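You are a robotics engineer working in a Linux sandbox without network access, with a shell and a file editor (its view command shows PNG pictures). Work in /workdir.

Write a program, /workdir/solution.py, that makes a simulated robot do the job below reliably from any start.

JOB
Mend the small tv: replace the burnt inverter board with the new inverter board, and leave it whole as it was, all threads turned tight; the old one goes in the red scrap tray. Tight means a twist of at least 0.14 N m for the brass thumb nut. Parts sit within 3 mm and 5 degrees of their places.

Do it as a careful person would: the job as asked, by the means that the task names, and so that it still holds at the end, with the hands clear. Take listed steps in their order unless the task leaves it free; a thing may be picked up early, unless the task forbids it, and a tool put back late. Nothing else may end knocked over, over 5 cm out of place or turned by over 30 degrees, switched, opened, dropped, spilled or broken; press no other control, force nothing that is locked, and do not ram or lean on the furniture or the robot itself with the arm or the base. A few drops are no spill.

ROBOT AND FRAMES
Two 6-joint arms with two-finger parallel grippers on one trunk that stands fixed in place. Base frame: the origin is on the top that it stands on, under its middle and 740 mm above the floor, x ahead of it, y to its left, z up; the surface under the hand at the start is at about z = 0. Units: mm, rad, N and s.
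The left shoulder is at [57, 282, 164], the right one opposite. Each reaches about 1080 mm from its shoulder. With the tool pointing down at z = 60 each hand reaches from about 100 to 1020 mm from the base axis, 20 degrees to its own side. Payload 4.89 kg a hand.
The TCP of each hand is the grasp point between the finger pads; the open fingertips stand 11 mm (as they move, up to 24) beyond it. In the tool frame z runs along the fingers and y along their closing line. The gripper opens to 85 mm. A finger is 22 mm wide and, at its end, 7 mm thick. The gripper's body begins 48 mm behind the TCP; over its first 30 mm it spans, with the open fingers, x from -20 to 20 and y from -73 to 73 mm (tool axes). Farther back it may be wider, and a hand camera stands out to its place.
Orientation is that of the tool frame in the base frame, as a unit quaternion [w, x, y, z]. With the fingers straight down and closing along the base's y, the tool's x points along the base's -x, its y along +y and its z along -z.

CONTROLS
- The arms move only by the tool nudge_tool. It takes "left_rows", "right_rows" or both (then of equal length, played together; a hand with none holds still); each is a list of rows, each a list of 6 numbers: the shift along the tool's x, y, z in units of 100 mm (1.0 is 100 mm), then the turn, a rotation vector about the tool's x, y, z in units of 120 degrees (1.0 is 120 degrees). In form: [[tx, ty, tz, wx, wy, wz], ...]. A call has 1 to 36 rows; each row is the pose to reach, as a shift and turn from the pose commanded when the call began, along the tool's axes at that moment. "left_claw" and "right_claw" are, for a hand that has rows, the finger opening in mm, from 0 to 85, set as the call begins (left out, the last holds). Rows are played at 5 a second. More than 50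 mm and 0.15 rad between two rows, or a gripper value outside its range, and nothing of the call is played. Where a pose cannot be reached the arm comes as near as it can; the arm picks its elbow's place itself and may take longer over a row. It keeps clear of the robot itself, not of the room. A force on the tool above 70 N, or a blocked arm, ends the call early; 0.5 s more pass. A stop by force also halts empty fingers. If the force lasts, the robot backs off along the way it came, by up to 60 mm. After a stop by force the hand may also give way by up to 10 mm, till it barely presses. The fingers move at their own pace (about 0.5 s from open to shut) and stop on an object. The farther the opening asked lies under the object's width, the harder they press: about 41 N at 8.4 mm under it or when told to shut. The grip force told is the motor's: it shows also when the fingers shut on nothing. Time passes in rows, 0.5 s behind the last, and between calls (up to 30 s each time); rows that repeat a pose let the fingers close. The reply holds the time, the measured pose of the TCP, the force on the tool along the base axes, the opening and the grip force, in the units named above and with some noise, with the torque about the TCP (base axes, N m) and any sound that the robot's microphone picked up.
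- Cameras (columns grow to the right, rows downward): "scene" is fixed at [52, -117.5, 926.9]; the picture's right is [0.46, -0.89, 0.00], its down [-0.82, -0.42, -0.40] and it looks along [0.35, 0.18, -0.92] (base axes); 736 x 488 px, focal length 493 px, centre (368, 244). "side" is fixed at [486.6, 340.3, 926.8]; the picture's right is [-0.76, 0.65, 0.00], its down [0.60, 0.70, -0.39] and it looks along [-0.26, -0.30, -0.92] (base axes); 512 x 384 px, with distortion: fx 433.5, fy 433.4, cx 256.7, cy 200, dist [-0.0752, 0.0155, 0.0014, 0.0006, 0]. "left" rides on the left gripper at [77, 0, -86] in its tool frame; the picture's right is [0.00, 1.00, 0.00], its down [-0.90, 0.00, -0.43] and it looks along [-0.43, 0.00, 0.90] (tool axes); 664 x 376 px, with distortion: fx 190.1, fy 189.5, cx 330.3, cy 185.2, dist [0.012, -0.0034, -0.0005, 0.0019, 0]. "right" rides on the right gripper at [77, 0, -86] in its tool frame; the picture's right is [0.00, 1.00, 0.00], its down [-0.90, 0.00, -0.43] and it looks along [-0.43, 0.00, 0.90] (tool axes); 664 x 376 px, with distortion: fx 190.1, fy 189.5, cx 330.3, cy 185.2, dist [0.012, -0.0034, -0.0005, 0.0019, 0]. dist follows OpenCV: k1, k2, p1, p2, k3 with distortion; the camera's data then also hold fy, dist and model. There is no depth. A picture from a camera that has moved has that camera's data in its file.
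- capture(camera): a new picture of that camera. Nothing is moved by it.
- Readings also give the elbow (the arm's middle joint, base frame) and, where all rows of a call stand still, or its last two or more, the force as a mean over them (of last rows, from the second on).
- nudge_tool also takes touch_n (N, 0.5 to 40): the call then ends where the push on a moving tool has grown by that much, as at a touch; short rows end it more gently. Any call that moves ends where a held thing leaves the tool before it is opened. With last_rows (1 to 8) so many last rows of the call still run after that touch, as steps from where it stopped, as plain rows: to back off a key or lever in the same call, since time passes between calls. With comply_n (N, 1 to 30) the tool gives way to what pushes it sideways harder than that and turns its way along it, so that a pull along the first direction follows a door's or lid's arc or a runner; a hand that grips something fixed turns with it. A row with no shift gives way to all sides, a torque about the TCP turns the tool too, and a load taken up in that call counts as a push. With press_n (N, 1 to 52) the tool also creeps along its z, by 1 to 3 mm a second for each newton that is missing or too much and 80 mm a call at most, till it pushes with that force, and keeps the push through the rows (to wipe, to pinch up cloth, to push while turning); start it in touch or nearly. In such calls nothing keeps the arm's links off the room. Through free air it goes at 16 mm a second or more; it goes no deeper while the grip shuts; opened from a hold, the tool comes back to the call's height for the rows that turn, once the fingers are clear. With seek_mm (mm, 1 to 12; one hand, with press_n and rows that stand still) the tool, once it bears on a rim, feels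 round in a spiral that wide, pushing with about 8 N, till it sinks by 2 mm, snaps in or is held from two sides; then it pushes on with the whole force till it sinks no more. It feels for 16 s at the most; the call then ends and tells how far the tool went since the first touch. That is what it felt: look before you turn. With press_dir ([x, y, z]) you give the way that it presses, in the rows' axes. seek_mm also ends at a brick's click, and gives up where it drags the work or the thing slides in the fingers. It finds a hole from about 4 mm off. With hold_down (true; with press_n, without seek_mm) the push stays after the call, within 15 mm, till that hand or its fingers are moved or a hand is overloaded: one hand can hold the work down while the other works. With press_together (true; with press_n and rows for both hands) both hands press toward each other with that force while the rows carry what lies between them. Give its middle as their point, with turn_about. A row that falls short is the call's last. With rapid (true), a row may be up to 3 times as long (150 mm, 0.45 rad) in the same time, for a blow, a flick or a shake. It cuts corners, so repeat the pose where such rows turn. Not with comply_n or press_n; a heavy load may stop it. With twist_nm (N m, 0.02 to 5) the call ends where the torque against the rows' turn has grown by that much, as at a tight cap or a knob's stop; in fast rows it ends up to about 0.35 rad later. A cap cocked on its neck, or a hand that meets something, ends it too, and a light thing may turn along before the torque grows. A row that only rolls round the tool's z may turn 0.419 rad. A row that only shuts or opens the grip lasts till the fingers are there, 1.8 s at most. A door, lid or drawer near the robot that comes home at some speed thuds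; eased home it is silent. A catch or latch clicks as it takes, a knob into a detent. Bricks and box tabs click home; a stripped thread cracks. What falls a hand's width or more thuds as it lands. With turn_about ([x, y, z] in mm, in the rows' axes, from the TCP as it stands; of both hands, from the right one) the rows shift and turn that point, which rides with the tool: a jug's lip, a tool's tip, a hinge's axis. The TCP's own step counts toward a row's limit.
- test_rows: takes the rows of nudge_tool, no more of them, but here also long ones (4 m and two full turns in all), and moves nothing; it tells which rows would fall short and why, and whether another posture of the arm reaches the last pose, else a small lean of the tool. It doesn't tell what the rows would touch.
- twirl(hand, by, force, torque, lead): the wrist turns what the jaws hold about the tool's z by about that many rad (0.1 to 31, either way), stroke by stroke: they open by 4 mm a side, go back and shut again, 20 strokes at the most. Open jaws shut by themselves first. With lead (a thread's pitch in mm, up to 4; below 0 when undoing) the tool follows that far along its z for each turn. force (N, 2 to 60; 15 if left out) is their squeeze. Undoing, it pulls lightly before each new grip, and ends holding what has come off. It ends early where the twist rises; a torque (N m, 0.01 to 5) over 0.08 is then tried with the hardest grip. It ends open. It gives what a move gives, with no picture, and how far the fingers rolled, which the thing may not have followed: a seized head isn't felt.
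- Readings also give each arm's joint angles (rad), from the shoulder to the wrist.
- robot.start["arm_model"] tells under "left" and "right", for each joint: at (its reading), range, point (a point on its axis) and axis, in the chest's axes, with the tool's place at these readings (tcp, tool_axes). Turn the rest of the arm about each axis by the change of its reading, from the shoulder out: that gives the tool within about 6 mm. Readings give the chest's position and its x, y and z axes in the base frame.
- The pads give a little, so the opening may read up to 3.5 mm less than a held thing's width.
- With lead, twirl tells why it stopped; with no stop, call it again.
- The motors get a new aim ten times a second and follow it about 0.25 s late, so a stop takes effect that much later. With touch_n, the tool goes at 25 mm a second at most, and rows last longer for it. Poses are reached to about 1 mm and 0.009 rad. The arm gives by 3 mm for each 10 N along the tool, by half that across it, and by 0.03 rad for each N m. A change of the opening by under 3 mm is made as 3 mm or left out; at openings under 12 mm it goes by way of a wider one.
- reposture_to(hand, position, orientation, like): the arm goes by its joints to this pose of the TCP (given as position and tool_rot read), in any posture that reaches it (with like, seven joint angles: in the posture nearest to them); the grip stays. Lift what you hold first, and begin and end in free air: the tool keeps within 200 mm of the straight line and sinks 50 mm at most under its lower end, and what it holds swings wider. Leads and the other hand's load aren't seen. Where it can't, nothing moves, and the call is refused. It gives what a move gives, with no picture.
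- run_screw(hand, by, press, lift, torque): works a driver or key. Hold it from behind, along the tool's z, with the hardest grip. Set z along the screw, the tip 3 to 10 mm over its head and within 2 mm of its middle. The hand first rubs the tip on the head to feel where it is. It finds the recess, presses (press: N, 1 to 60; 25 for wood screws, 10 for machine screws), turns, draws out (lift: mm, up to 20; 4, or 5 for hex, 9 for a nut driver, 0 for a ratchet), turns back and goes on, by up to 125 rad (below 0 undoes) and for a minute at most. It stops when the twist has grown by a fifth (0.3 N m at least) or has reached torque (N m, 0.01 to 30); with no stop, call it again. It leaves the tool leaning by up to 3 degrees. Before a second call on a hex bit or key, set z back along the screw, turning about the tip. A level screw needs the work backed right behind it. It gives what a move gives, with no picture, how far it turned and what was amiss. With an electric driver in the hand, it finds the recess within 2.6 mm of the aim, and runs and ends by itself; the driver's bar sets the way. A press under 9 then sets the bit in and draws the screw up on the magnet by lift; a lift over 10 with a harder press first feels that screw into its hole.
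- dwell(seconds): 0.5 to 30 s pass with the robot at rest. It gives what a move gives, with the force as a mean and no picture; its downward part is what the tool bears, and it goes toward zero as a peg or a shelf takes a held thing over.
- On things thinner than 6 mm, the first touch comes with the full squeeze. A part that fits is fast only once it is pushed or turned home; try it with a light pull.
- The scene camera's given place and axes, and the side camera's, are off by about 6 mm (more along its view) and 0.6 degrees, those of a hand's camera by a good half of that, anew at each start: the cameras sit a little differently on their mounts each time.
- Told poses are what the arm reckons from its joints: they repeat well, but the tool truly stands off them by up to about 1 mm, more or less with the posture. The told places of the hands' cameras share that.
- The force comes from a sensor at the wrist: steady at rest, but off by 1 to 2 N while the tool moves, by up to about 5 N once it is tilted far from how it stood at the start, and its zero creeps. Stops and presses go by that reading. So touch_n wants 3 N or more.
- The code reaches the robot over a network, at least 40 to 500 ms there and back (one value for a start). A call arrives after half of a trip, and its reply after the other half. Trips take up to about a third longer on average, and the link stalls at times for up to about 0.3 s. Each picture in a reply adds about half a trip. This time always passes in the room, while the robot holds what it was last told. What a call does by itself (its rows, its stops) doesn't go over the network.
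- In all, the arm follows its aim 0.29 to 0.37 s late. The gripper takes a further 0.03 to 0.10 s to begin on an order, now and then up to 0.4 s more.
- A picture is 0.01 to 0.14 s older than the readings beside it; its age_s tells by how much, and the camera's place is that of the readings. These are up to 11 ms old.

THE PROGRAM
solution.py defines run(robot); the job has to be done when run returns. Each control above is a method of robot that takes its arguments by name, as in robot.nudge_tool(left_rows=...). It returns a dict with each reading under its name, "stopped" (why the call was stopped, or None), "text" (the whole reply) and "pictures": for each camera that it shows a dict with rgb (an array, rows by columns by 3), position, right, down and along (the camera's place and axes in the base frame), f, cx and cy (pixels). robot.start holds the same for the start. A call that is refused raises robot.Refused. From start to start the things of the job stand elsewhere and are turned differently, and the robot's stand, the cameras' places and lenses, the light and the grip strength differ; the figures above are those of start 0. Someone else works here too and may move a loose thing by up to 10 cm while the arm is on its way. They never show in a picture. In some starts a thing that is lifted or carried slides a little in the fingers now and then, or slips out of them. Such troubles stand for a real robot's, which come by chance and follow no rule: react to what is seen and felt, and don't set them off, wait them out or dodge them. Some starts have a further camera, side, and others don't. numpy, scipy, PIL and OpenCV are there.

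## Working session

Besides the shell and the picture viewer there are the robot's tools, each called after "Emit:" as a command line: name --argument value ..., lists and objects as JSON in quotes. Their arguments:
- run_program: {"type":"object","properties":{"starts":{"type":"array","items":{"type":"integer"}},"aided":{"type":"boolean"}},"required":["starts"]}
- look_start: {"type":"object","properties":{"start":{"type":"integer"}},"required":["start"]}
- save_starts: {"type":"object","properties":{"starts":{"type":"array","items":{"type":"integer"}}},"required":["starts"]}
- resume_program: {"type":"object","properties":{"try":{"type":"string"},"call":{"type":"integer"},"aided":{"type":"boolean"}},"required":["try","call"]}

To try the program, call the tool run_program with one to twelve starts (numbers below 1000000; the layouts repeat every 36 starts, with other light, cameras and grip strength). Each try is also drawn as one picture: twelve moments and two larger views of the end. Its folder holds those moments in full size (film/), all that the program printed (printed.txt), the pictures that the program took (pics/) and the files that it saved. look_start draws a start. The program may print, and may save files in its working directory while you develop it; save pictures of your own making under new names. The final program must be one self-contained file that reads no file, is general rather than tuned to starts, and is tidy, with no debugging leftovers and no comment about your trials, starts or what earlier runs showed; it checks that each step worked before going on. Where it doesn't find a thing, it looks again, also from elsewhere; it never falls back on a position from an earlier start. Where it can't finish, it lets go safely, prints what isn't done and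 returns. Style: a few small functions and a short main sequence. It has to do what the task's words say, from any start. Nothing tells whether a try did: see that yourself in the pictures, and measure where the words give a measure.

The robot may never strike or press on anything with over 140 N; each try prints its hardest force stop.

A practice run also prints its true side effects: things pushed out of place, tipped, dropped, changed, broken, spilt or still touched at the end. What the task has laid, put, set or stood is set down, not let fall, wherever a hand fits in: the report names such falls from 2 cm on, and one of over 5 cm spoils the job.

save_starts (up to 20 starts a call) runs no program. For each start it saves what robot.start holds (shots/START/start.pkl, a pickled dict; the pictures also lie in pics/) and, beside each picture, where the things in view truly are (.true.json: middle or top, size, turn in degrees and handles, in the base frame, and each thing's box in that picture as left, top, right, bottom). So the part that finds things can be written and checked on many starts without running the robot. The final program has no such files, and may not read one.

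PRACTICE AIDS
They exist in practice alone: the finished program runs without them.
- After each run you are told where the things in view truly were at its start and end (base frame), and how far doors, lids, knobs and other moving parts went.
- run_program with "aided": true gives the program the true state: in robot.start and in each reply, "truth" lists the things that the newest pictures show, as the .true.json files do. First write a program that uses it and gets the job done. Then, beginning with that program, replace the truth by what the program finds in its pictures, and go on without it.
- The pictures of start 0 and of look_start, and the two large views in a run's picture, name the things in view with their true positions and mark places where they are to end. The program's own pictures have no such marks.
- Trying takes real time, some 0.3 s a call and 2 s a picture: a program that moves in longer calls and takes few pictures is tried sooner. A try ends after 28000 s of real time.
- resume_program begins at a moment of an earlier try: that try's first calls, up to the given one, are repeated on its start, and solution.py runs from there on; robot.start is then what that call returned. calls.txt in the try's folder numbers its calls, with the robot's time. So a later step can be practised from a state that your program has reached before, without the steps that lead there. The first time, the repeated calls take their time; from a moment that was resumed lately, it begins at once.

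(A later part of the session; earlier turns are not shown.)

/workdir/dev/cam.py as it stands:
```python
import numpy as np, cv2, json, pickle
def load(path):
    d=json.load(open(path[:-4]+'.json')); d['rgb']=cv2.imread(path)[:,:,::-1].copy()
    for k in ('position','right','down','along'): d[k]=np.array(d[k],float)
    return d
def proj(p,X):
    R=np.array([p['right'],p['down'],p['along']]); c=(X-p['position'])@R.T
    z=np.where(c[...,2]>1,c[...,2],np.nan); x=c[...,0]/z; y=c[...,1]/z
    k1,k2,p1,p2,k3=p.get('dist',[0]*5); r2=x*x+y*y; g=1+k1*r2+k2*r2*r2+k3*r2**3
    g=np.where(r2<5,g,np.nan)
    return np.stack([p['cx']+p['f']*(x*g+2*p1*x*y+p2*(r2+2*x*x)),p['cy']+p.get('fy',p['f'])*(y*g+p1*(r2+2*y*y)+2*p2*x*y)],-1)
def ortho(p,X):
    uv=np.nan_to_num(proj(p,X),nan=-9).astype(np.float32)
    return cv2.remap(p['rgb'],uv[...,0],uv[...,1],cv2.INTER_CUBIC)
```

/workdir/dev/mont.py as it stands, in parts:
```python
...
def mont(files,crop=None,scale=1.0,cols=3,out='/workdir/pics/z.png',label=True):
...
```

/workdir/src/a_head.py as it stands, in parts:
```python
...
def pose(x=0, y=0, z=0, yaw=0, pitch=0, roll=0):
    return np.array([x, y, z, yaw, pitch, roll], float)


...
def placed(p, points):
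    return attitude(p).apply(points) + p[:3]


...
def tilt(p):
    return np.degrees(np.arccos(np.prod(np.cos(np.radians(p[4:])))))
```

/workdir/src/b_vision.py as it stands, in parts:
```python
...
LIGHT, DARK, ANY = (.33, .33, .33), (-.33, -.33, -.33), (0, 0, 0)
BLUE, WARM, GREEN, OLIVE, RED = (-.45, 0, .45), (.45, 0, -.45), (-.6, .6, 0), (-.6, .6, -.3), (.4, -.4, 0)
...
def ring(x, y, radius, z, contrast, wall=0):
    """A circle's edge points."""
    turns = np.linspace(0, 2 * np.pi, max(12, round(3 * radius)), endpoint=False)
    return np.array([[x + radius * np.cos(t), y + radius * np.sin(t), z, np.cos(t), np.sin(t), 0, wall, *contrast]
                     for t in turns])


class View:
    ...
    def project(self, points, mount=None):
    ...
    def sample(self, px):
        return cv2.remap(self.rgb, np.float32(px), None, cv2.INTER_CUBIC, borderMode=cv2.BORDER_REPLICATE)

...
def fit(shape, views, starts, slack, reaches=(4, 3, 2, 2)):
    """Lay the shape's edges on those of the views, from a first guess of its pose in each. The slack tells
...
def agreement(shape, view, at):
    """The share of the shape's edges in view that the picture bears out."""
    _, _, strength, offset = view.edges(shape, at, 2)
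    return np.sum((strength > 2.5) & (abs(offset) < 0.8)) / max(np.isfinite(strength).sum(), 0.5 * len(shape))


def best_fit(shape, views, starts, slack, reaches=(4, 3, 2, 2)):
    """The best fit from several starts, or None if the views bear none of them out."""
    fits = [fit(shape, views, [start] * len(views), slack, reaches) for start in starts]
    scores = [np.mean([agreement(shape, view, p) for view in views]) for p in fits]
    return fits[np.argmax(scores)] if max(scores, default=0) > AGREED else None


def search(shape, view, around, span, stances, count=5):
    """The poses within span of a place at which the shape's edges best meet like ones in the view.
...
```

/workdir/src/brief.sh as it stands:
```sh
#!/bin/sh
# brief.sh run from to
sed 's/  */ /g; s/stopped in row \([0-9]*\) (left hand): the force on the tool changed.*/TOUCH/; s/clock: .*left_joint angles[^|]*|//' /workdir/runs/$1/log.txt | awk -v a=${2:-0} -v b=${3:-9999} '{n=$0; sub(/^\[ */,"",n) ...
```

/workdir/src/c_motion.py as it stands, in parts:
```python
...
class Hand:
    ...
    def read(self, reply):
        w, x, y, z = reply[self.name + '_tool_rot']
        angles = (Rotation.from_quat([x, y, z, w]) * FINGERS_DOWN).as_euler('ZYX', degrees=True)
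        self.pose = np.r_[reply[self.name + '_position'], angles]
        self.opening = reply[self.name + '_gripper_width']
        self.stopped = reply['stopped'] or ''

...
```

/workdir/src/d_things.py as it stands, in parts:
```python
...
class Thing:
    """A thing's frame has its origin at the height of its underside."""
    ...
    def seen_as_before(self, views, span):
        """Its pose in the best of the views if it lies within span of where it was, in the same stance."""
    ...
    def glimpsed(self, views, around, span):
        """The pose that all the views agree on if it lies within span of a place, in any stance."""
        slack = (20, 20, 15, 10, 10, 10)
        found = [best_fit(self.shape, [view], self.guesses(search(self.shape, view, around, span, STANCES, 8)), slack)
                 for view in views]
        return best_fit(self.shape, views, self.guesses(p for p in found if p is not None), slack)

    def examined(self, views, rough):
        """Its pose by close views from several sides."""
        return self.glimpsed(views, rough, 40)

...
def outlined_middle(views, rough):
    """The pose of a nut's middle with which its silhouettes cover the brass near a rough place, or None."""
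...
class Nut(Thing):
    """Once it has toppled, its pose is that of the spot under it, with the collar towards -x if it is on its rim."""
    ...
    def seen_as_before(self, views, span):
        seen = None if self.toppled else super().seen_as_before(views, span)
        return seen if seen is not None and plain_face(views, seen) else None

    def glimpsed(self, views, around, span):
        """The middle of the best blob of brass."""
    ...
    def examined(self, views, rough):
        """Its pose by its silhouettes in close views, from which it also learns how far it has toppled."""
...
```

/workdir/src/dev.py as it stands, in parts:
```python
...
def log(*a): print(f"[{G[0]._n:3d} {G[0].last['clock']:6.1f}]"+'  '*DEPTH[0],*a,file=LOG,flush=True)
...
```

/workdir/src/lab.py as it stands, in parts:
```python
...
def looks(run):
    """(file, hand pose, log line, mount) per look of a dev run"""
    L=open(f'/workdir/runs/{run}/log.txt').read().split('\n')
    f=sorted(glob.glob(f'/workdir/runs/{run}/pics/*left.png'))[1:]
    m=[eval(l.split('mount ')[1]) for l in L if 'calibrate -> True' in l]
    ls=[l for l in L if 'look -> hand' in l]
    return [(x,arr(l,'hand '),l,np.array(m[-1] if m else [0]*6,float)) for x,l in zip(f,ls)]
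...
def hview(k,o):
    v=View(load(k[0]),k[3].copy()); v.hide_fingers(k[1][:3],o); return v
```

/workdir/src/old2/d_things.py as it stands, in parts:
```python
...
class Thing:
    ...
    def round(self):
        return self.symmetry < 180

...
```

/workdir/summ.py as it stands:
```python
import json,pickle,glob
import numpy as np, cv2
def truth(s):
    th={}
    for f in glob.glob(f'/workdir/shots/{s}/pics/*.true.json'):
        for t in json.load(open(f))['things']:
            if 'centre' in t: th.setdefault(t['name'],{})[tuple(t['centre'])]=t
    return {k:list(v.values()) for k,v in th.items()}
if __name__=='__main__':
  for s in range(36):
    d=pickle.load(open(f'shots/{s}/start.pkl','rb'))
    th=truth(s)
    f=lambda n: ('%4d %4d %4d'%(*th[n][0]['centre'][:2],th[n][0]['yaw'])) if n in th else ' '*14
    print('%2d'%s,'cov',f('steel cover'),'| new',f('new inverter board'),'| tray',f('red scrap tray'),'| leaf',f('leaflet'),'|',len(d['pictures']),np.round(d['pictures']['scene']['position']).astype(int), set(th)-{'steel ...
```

View /workdir/pics/z.png

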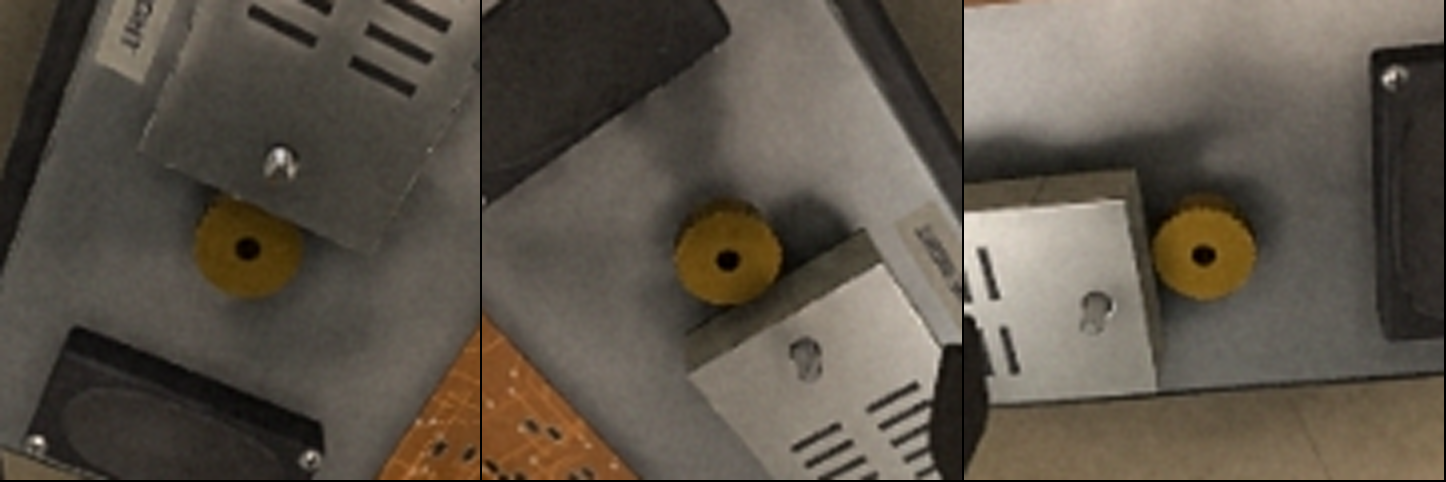

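```bash
cd /workdir/src; cat > t27.py <<'E'
from lab import *
import lab
def collect():
    out=[]
    for run in sorted(os.listdir('/workdir/runs')):
        if run<'021' or not os.path.exists(f'/workdir/runs/{run}/log.txt'): continue
        L=open(f'/workdir/runs/{run}/log.txt').read().split('\n'); K=looks(run); n=0; last=None
        for l in L:
            if 'look -> hand' in l: n+=1
            m=re.search(r'examined -> thumb nut toppled (\d+) .* views (\d) true (\[.*?\]) (\S+) tilt (\d+)',l)
            if m and m[3]!=last and n<=len(K):
                last=m[3]; out.append((run,K[n-int(m[2]):n],np.array(eval(m[3]),float),int(m[5]),float(m[4])))
    return out
if __name__=='__main__':
  out=pickle.load(open('nuts.pkl','rb'))+collect()
  def shade(views,at):
    face = np.array([(r * np.cos(t), r * np.sin(t), 12.8) for r in (5, 6, 7, 8) for t in np.arange(0, 6.2, 0.2)])
    shades = np.log(np.maximum([view.sample(view.project(placed(at, face))[None])[0, :, 0] for view in views], 0) + 6)
    return np.std(shades.T - face @ np.linalg.lstsq(face, shades.T, rcond=None)[0], axis=0)
  pl=lab.plain_face
  def pf(v,a):
    print('     shade',shade(v,a)*100,a); return pl(v,a)
  lab.plain_face=pf
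  for run,ks,c,t,yaw in out:
    vs=[hview(k,85) for k in ks]; n=Nut(0); t0=time.time()
    for v in vs: v.clear[np.linalg.norm(np.mgrid[:376,:664][::-1].transpose(1,2,0)-v.project(c),axis=2)>45]=0
    p=n.examined(vs,pose(*c)+pose(10,10))
    print(run[-8:],c,t,'->',n.toppled,p,'' if p is not None and abs(n.toppled-t)<50 else 'WRONG',round(time.time()-t0,1))
E
python3 t27.py
```

```text
     shade [12.4  15.47  8.45] [168.08 -52.28  26.55   0.     1.12  -2.2 ]
_start44 [169. -52.  37.] 180 -> 180 [168.22 -52.03  30.54 161.51   0.     0.  ]  1.6
     shade [12.91 10.83] [ 149.64 -240.39   26.77    0.     -4.6     0.19]
_start44 [ 149. -240.   37.] 180 -> 180 [ 149.05 -240.84   31.38  153.49    0.      0.  ]  1.1
     shade [ 9.94 15.36 10.7 ] [ 187.47 -218.42   26.93    0.     -0.69   -2.85]
_start45 [ 187. -217.   37.] 180 -> 180 [ 187.56 -217.81   31.36  148.36    0.      0.  ]  1.6
     shade [ 8.23 10.81  7.13] [ 204.82 -197.75   25.96   75.71   -1.36    2.01]
_start46 [ 206. -198.   37.] 180 -> 180 [ 205.05 -197.95   30.85   75.71    0.      0.  ]  1.7
     shade [2.95 1.92 0.8 ] [ 225.25 -223.01   30.61  171.24    2.76   -0.86]
_start48 [ 224. -223.   37.] 0 -> 0 [ 224.72 -223.09   30.62    0.      0.      0.  ]  1.7
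     shade [1.73 1.62 2.44] [238.16 -59.89  59.76   0.    -2.19  -1.1 ]
_start49 [238. -60.  66.] 0 -> 0 [237.77 -59.7   59.72   0.     0.     0.  ]  1.7
     shade [9.09 9.06 8.21] [ 174.08 -199.38   26.6     0.     -0.09   -1.59]
_start49 [ 175. -199.   37.] 180 -> 180 [ 174.1  -199.71   31.66  177.7     0.      0.  ]  1.6
     shade [ 9.08 15.02  8.57] [197.15 -86.3   26.84   0.     1.84   1.6 ]
_start50 [197. -87.  37.] 180 -> 180 [197.04 -86.17  31.27 114.84   0.     0.  ]  1.6
     shade [3.48 2.51 1.84] [ 232.84 -235.95   30.72    0.      0.28    1.06]
_start52 [ 233. -237.   37.] 0 -> 0 [ 232.89 -236.14   30.68    0.      0.      0.  ]  1.7
     shade [2.42 2.05 1.36] [170.17 -89.37  59.44  82.94   1.9   -0.83]
_start53 [169. -89.  66.] 0 -> 0 [170.06 -89.    59.41   0.     0.     0.  ]  1.7
     shade [3.43 1.04] [ 144.86 -223.24   30.5   112.48    2.47   -1.59]
_start54 [ 145. -224.   37.] 0 -> 0 [ 144.45 -222.98   30.46    0.      0.      0.  ]  1.1
     shade [10.29 10.62  9.59] [306.59 -51.89  26.8    0.    -5.6    3.2 ]
_start55 [305. -54.  37.] 180 -> 180 [306.3  -52.1   32.08  -7.59   0.     0.  ]  1.6
_start56 [210.  15.  42.] 90 -> 90 [208.74  16.05  32.96 146.58   0.     0.  ]  1.6
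_start57 [ 287. -207.   42.] 90 -> 90 [ 289.68 -206.44   30.66    6.98    0.      0.  ]  1.6
     shade [ 9.07 11.05  8.49] [266.12 -88.04  26.08   0.    -0.76  -0.15]
_start58 [264. -88.  37.] 180 -> 180 [265.94 -88.07  30.35 105.13   0.     0.  ]  1.7
     shade [13.89 18.14  9.54] [264.78 -61.07  26.43   0.    -3.23  -3.15]
_start59 [265. -61.  37.] 180 -> 180 [ 264.35  -61.07   31.06 -113.87    0.      0.  ]  1.6
     shade [ 8.67 10.37  8.06] [ 280.8  -222.34   -4.2   121.57   -0.86    1.36]
_start59 [ 282. -223.    7.] 180 -> 180 [ 281.07 -222.4     0.04  121.57    0.      0.  ]  1.6
     shade [0.69 1.84 1.63] [ 260.9  -218.02   -0.45    0.     -0.07    0.03]
_start59 [ 262. -218.    7.] 0 -> 0 [ 260.88 -218.03   -0.45    0.      0.      0.  ]  1.6
     shade [1.23 1.44 2.36] [ 201.59 -171.05   30.57    0.      1.25   -0.08]
_start60 [ 203. -172.   37.] 0 -> 0 [ 201.82 -171.03   30.55    0.      0.      0.  ]  1.6
     shade [1.14 8.82 0.68] [ 170.01 -175.9    30.35    0.     -1.31    0.67]
_start60 [ 171. -177.   37.] 0 -> 0 [ 169.77 -176.     30.29    0.      0.      0.  ]  1.7
     shade [ 8.74 10.96  9.55] [ 199.16 -188.21   26.28    0.     -0.96   -3.41]
_start60 [ 200. -188.   37.] 180 -> 180 [ 199.11 -187.93   30.8   133.66    0.      0.  ]  1.7
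     shade [5.11 6.07 4.9 ] [ 197.91 -201.91   30.45    0.     -2.11   -1.  ]
_start61 [ 197. -203.   37.] 0 -> 180 [ 197.66 -201.54   35.53 -154.1     0.      0.  ] WRONG 1.7
     shade [0.9  0.81 2.27] [316.53 -25.06  30.34   0.     0.03  -2.3 ]
_start62 [316. -25.  37.] 0 -> 0 [316.53 -24.65  30.29   0.     0.     0.  ]  1.7
     shade [1.03 0.84 2.36] [314.22 -29.65  30.18   0.     0.37  -1.66]
_start62 [314. -29.  37.] 0 -> 0 [314.28 -29.32  30.15   0.     0.     0.  ]  1.7
     shade [1.06 1.31 1.69] [340.23 -37.99  30.52   0.    -0.69  -2.93]
_start62 [339. -38.  37.] 0 -> 0 [340.12 -37.48  30.47   0.     0.     0.  ]  1.9
     shade [1.78 2.97 1.77] [315.08 -34.64  30.22  74.97   1.47  -1.83]
_start62 [314. -34.  37.] 0 -> 0 [314.83 -34.31  30.19   0.     0.     0.  ]  1.6
     shade [9.05 9.9  7.86] [ 301.82 -284.94   26.69  -44.92   -6.7    -2.06]
_start63 [ 301. -284.   37.] 180 -> 180 [ 301.43 -284.21   31.55  135.08    0.      0.  ]  1.6
     shade [ 7.79  9.21 10.08] [446.26 149.13  -4.28   0.     2.81   0.02]
_start63 [447. 148.   7.] 180 -> 180 [446.83 148.94   0.64   7.52   0.     0.  ]  1.7
_start63 [445. 145.  12.] 90 -> 90 [446.63 146.7    0.87  32.79   0.     0.  ]  1.9
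```

```bash
cd /workdir/src; cat > t28.py <<'E'
from t27 import *
out=pickle.load(open('nuts.pkl','rb'))+collect()
ims=[]
for run,ks,c,t,yaw in out:
    if 50<t<130: continue
    vs=[hview(k,85) for k in ks]; n=Nut(0)
    for v in vs: v.clear[np.linalg.norm(np.mgrid[:376,:664][::-1].transpose(1,2,0)-v.project(c),axis=2)>45]=0
    rough=n.glimpsed(vs,pose(*c),90); mid=outlined_middle(vs,rough)
    st=pose(*mid[:3])-pose(z=8.5)
    rim=ring(0,0,11.3,12.8,WARM,wall=3); hole=ring(0,0,2.5,12.8,DARK)
    a=fit(rim,vs,[st]*len(vs),(5,5,5)); b=fit(hole,vs,[st]*len(vs),(5,5,5))
    face = np.array([(r * np.cos(t), r * np.sin(t), 12.8) for r in (5, 6, 7, 8) for t in np.arange(0, 6.2, 0.2)])
    seen=best_fit(n.shape,vs,[st],(5,5,5,0,15,15))
    sh=np.log(np.maximum([cv2.GaussianBlur(v.sample(v.project(placed(seen,face))[None])[0,:,:2].sum(1).reshape(4,-1),(0,0),0.01).ravel() for v in vs],0)+12)
    print(run[-2:],t,f'tilt {tilt(mid):4.0f} mid {mid[2]:5.1f} rim {a[2]:5.1f} hole {b[2]:5.1f} diff {b[2]-a[2]:5.1f}',np.std(sh.T-face@np.linalg.lstsq(face,sh.T,rcond=None)[0],axis=0)*100,[round(float(agreement(hole,v,b)),2) for v in vs])
    if len(ims)<36 and (t>90 or run[-2:] in('61','48','60')):
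      for k,v in zip(ks,vs):
        u=v.project(c).astype(int); im=cv2.copyMakeBorder(cv2.imread(k[0]),25,25,25,25,0); ims.append(im[u[1]:u[1]+50,u[0]:u[0]+50])
mont(ims,scale=3,cols=9)
E
python3 t28.py
```

```text
44 180 tilt    3 mid  35.0 rim  26.3 hole  28.5 diff   2.1 [13.28 16.65  9.07] [1.0, 0.58, 1.0]
44 180 tilt   14 mid  35.9 rim  26.5 hole  28.4 diff   1.9 [13.26 11.65] [1.0, 0.67]
45 180 tilt   14 mid  35.9 rim  26.8 hole  29.1 diff   2.3 [10.14 16.32 11.63] [1.0, 1.0, 0.83]
46 180 tilt    9 mid  35.4 rim  25.9 hole  28.8 diff   2.9 [ 8.33 11.49  7.37] [1.0, 1.0, 1.0]
48 0 tilt   16 mid  39.5 rim  30.8 hole  30.1 diff  -0.7 [2.95 1.99 0.86] [1.0, 1.0, 1.0]
49 0 tilt   16 mid  69.4 rim  59.7 hole  59.8 diff   0.1 [1.81 1.59 2.48] [1.0, 1.0, 1.0]
49 180 tilt   18 mid  36.2 rim  26.5 hole  29.3 diff   2.8 [9.6  9.79 8.75] [1.0, 1.0, 1.0]
50 180 tilt   14 mid  35.8 rim  26.6 hole  28.5 diff   1.9 [10.1  16.47  9.24] [1.0, 0.75, 0.83]
52 0 tilt   20 mid  40.1 rim  30.7 hole  30.4 diff  -0.3 [3.53 2.44 1.93] [1.0, 1.0, 1.0]
53 0 tilt   14 mid  69.0 rim  59.4 hole  59.4 diff  -0.1 [2.48 2.07 1.44] [1.0, 1.0, 1.0]
54 0 tilt   23 mid  39.6 rim  30.7 hole  30.1 diff  -0.6 [3.49 1.14] [1.0, 1.0]
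55 180 tilt   24 mid  36.6 rim  26.4 hole  29.0 diff   2.5 [11.08 11.5  10.42] [1.0, 1.0, 1.0]
58 180 tilt   21 mid  34.8 rim  25.9 hole  28.8 diff   2.9 [ 9.87 11.85  9.42] [0.83, 0.67, 0.83]
59 180 tilt   23 mid  35.6 rim  25.9 hole  28.4 diff   2.5 [14.38 19.42 10.56] [0.75, 0.58, 1.0]
59 180 tilt    7 mid   4.5 rim  -4.4 hole  -2.0 diff   2.3 [ 9.46 11.06  8.64] [0.83, 0.58, 0.83]
59 0 tilt   10 mid   8.3 rim  -0.5 hole  -0.2 diff   0.3 [0.75 1.84 1.57] [1.0, 1.0, 1.0]
60 0 tilt   13 mid  39.5 rim  30.7 hole  30.2 diff  -0.6 [1.22 1.41 2.46] [1.0, 1.0, 1.0]
60 0 tilt    8 mid  39.6 rim  30.3 hole  30.2 diff  -0.1 [1.31 9.02 0.68] [1.0, 1.0, 1.0]
60 180 tilt    7 mid  35.3 rim  26.1 hole  28.8 diff   2.7 [ 8.95 11.58 10.13] [1.0, 1.0, 1.0]
61 0 tilt   18 mid  40.0 rim  30.6 hole  30.2 diff  -0.4 [4.96 6.15 4.92] [1.0, 1.0, 0.92]
62 0 tilt    9 mid  39.5 rim  30.4 hole  30.0 diff  -0.4 [0.96 0.87 2.26] [1.0, 1.0, 1.0]
62 0 tilt   11 mid  39.5 rim  30.3 hole  29.8 diff  -0.5 [1.05 0.95 2.42] [1.0, 1.0, 1.0]
62 0 tilt   12 mid  39.6 rim  30.6 hole  30.3 diff  -0.3 [1.11 1.38 1.72] [1.0, 1.0, 1.0]
62 0 tilt   21 mid  40.0 rim  30.3 hole  30.0 diff  -0.3 [1.89 2.9  1.76] [1.0, 1.0, 1.0]
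63 180 tilt    5 mid  36.0 rim  26.2 hole  29.2 diff   3.0 [ 9.33 10.54  8.58] [0.92, 1.0, 1.0]
63 180 tilt   15 mid   5.1 rim  -4.6 hole  -1.3 diff   3.3 [ 8.06  9.52 10.47] [1.0, 1.0, 1.0]
```

View /workdir/pics/z.png

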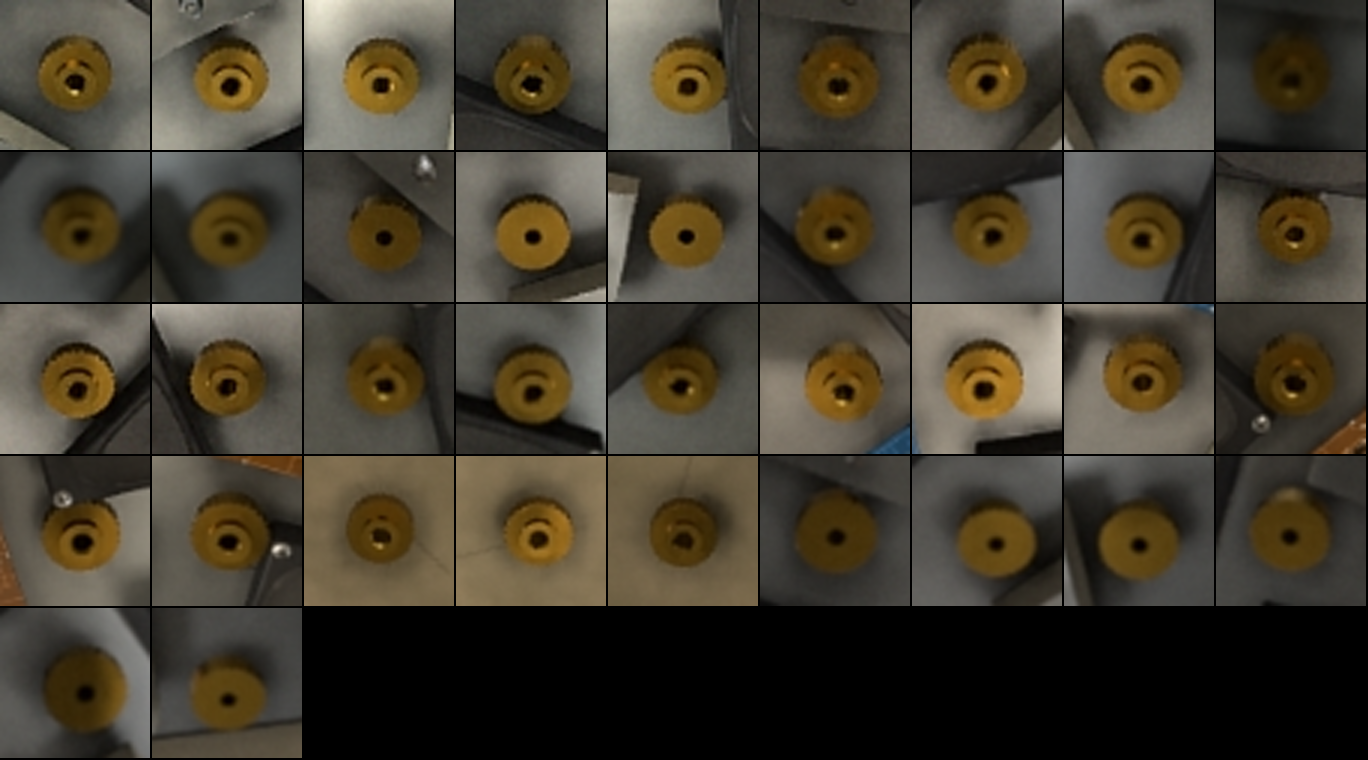

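```bash
cd /workdir/src; cat > t29.py <<'E'
from t27 import *
out=pickle.load(open('nuts.pkl','rb'))+collect()
rim=ring(0,0,11.3,12.8,WARM,wall=3); hole=ring(0,0,2.5,12.8,DARK)
def rise(vs,at):
    a=fit(rim,vs,[at]*len(vs),(3,3,3)); b=fit(hole,vs,[a]*len(vs),(0,0,5)); return b[2]-a[2]
for run,ks,c,t,yaw in out:
    if 50<t<130: continue
    vs=[hview(k,85) for k in ks]; n=Nut(0)
    for v in vs: v.clear[np.linalg.norm(np.mgrid[:376,:664][::-1].transpose(1,2,0)-v.project(c),axis=2)>45]=0
    rough=n.glimpsed(vs,pose(*c),90); mid=outlined_middle(vs,rough)
    st=pose(*mid[:3])-pose(z=8.5)
    seen=best_fit(n.shape,vs,[st],(5,5,5,0,15,15))
    one=[]
    for v in vs:
        n.pose=pose(*c)-pose(z=6.5); s=Thing.seen_as_before(n,[v],20); one.append(np.nan if s is None else rise([v],s))
    print(run[-2:],t,f'{rise(vs,seen):5.1f}',np.array(one))
E
python3 t29.py
```

```text
44 180   2.1 [2.08 2.28 2.43]
44 180   2.3 [2.47 2.13]
45 180   2.5 [2.31 2.88 2.2 ]
46 180   2.9 [2.51 3.27 2.83]
48 0  -0.6 [-0.63 -0.85 -0.46]
49 0   0.1 [-0.17  0.06  0.29]
49 180   2.4 [1.98 2.86 2.89]
50 180   1.9 [2.1  2.04 2.35]
52 0  -0.4 [-0.44 -0.58 -0.17]
53 0  -0.1 [ 0.24  0.26 -0.12]
54 0  -0.6 [-0.57 -0.56]
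55 180   2.3 [2.83 2.02 3.23]
58 180   2.4 [2.6  2.36 2.16]
59 180   2.4 [2.59 2.67 2.63]
59 180   2.3 [1.94 2.04 2.56]
59 0   0.4 [0.5  0.07 0.7 ]
60 0  -0.6 [-0.08 -0.67 -0.52]
60 0  -0.2 [ 0.26 -0.24 -0.1 ]
60 180   2.7 [1.99 3.2  2.74]
61 0  -0.4 [-0.34 -0.35 -0.46]
62 0  -0.5 [-0.19 -0.51 -0.43]
62 0  -0.5 [-0.45 -0.54 -0.45]
62 0  -0.3 [-0.52 -0.53  0.13]
62 0  -0.3 [-0.11 -0.23 -0.46]
63 180   2.7 [1.77 3.56 2.88]
63 180   3.1 [3.1  3.84 1.44]
```

```bash
cd /workdir/src; ./brief.sh 021_start63 60 | grep -v "seen_as_before\|hover\|not plain" | tail -48
```

```text
[ 72 325.8] put thumb nut[ 301.4 -284.2 31.6 -60.2 0. 0. ] <lambda> 
[ 76 335.9] seen_in_hand -> thumb nut [400.3 73.9 82.7 -90. -0.1 0.1] moved [ 0. 0. -0. 0. 0. -0.] true [400, 74, 87] -64 tilt 180
[ 78 342.2] lower -> 1.4 at [400.3 73.9 27.2 -90.5 -0.1 0.1] F [0.1, -0.4, 1.2]
[ 81 345.4] find thumb nut[400.3 73.9 0. -90.5 0. 0. ] 
[ 93 364.0] examined -> thumb nut toppled 180 [400.5 74.8 0.2 158.8 0. 0. ] views 3 
[ 93 364.0] turn_up thumb nut[400.5 74.8 0.2 -60.2 0. 0. ] 
[ 95 364.0] pick thumb nut[400.5 74.8 0. 89.8 0. 0. ] G[ 9.2 0. 25.4 0. 41. 0. ] 
[ 98 378.8] come_down_on -> 0.1 at [400.2 83.9 25.3 89.6 41.1 -0.1]
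[ 99 380.0] grip -> 22 11.5
[ 99 380.0] !! pick Trouble the thumb nut did not come up with the fingers
[ 99 380.0] recover thumb nut[400.5 74.8 0. 89.8 0. 0. ] 
[101 383.2] find thumb nut[400.5 74.8 0. 89.8 0. 0. ] 
[113 403.6] examined -> thumb nut toppled 180 [446.8 148.9 0.6 8.7 0. 0. ] views 3 true [447, 148, 7] -79 tilt 180
[113 403.6] fasten thumb nut[446.8 148.9 0.6 -60.3 0. 0. ] 
[113 403.6] turn_up thumb nut[446.8 148.9 0.6 -60.3 0. 0. ] 
[115 403.6] pick thumb nut[446.8 148.9 0. 29.7 0. 0. ] G[ 9.2 0. 25.4 0. 41. 0. ] 
[118 416.8] come_down_on -> 0.1 at [455.2 153.4 25.3 29.8 41. -0.1]
[119 418.0] grip -> 22 22.7
[120 423.0] put thumb nut[446.8 148.9 0. 29.7 0. 0. ] <lambda> 
[123 426.7] seen_in_hand -> thumb nut [446.7 149.1 84.8 29.5 -0.1 0.2] moved [-0. 0. -0. -0. 0. 0.] true [445, 148, 95] -63 tilt 98
[125 433.2] lower -> 2.5 at [430.4 139.2 25.6 29.3 -41.1 0.3] F [0.4, -0.5, 2.2]
[128 436.4] find thumb nut[447.3 148.9 0. 29.5 0. 0. ] 
[140 454.8] examined -> thumb nut toppled 90 [446.5 146.7 1.1 32.5 0. 0. ] views 3 true [445, 145, 12] -61 tilt 90
[140 454.8] turn_up thumb nut[446.5 146.7 1.1 32.5 0. 0. ] 
[142 454.8] pick thumb nut[446.5 146.7 0. 32.5 0. 0. ] G[14.3 0. 26.1 0. 41. 0. ] 
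[145 468.4] come_down_on -> 0.1 at [458.9 154.6 26.3 32.4 41.1 -0. ]
[146 469.6] grip -> 22 22.3
[147 474.5] put thumb nut[446.5 146.7 0. 32.5 0. 0. ] <lambda> 
[150 478.2] seen_in_hand -> thumb nut [445.9 146.7 83.1 32.9 -0.2 0.1] moved [ 0. 0. -0. 0. 0. 0.] true [443, 145, 87] -27 tilt 8
[153 484.6] seen_in_hand -> thumb nut [446.7 147.2 3.5 32.4 -0.1 0. ] moved [ 0. 0. -0. -0. 0. 0.] true [443, 145, 7] -28 tilt 8
[153 484.6] lower -> 3.5 at [435.8 140.3 28.3 32.4 -41.1 0. ] F [-0.1, -0.9, 1.9]
[156 488.0] bring thumb nut[442.8 145.8 0. -59.5 0. 0. ] on_studs 
[158 488.0] choose_grasp -> G[ 0. 0. 25.7 0. 0. 0. ] on_studs
[158 488.0] pick thumb nut[442.8 145.8 0. -59.5 0. 0. ] G[ 0. 0. 25.7 0. 0. 0. ] 
[162 499.0] come_down_on -> 0.1 at [442.1 146.1 25.9 -59.5 -0.1 -0.1]
[163 500.1] grip -> 22 22.3
[164 505.1] put thumb nut[442. 145.8 0. -59.5 0. 0. ] on_studs 
[168 516.8] seen_in_hand -> thumb nut [ 274.6 -240.8 81.4 -59.9 -0.1 -0.1] moved [ 0. 0. -0. 0. 0. -0.] true [275, -242, 88] -28 tilt 1
[171 520.7] seen_in_hand -> thumb nut [ 273.6 -239.9 63.3 -59.9 -0.1 -0.1] moved [ 0. 0. 0. -0. 0. -0.] true [275, -241, 70] -28 tilt 1
[171 520.7] lower -> 3.7 at [ 273.6 -239.9 89.1 -59.9 -0.1 -0.1] F [-0.6, -0.3, 0.2]
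[172 526.8] nudge {'press_n': 6, 'seek_mm': 3} [ 272.8 -239.7 85.2 -59.7 0.5 0.1] left joints allow a turn about the tool's z of: [2.967, -2.967] | the left tool went since the first touch: [-0.8, 0.4, -3.7] | stopped in row 3 (le
[173 528.0] lower -> -0.2 at [ 272.8 -239.7 85.2 -59.9 0.5 0.1] F [0.0, -0.4, 0.3]
[176 530.4] tighten thumb nut[ 273.6 -239.6 59.6 -59.9 0. 0. ] 
[180 535.8] come_down_on -> 0.1 at [ 273.7 -239.3 86.7 -59.9 -0.1 -0.1]
[182 600.1] twirl -> {'by': 16, 'lead': 0.8, 'force': 25, 'torque': 0.25} rolled 16.005 at [ 273.3 -240.4 84.6 -76.6 0.9 0.2] open 34.6 
[184 663.8] twirl -> {'by': 16, 'lead': 0.8, 'force': 25, 'torque': 0.25} rolled 16.005 at [ 273.3 -240.2 81. -93.6 1.8 -0.1] open 33.8 
[186 701.1] twirl -> {'by': 16, 'lead': 0.8, 'force': 25, 'torque': 0.25} rolled 6.039 at [ 273.2 -240.8 82.4 -39.5 1.2 1.2] open 34.6 the twist at the wrist rose to the torque asked for
[190 706.7] is_down -> True [ 273.2 -240.5 92.9 -39.5 1.2 1.2]
```

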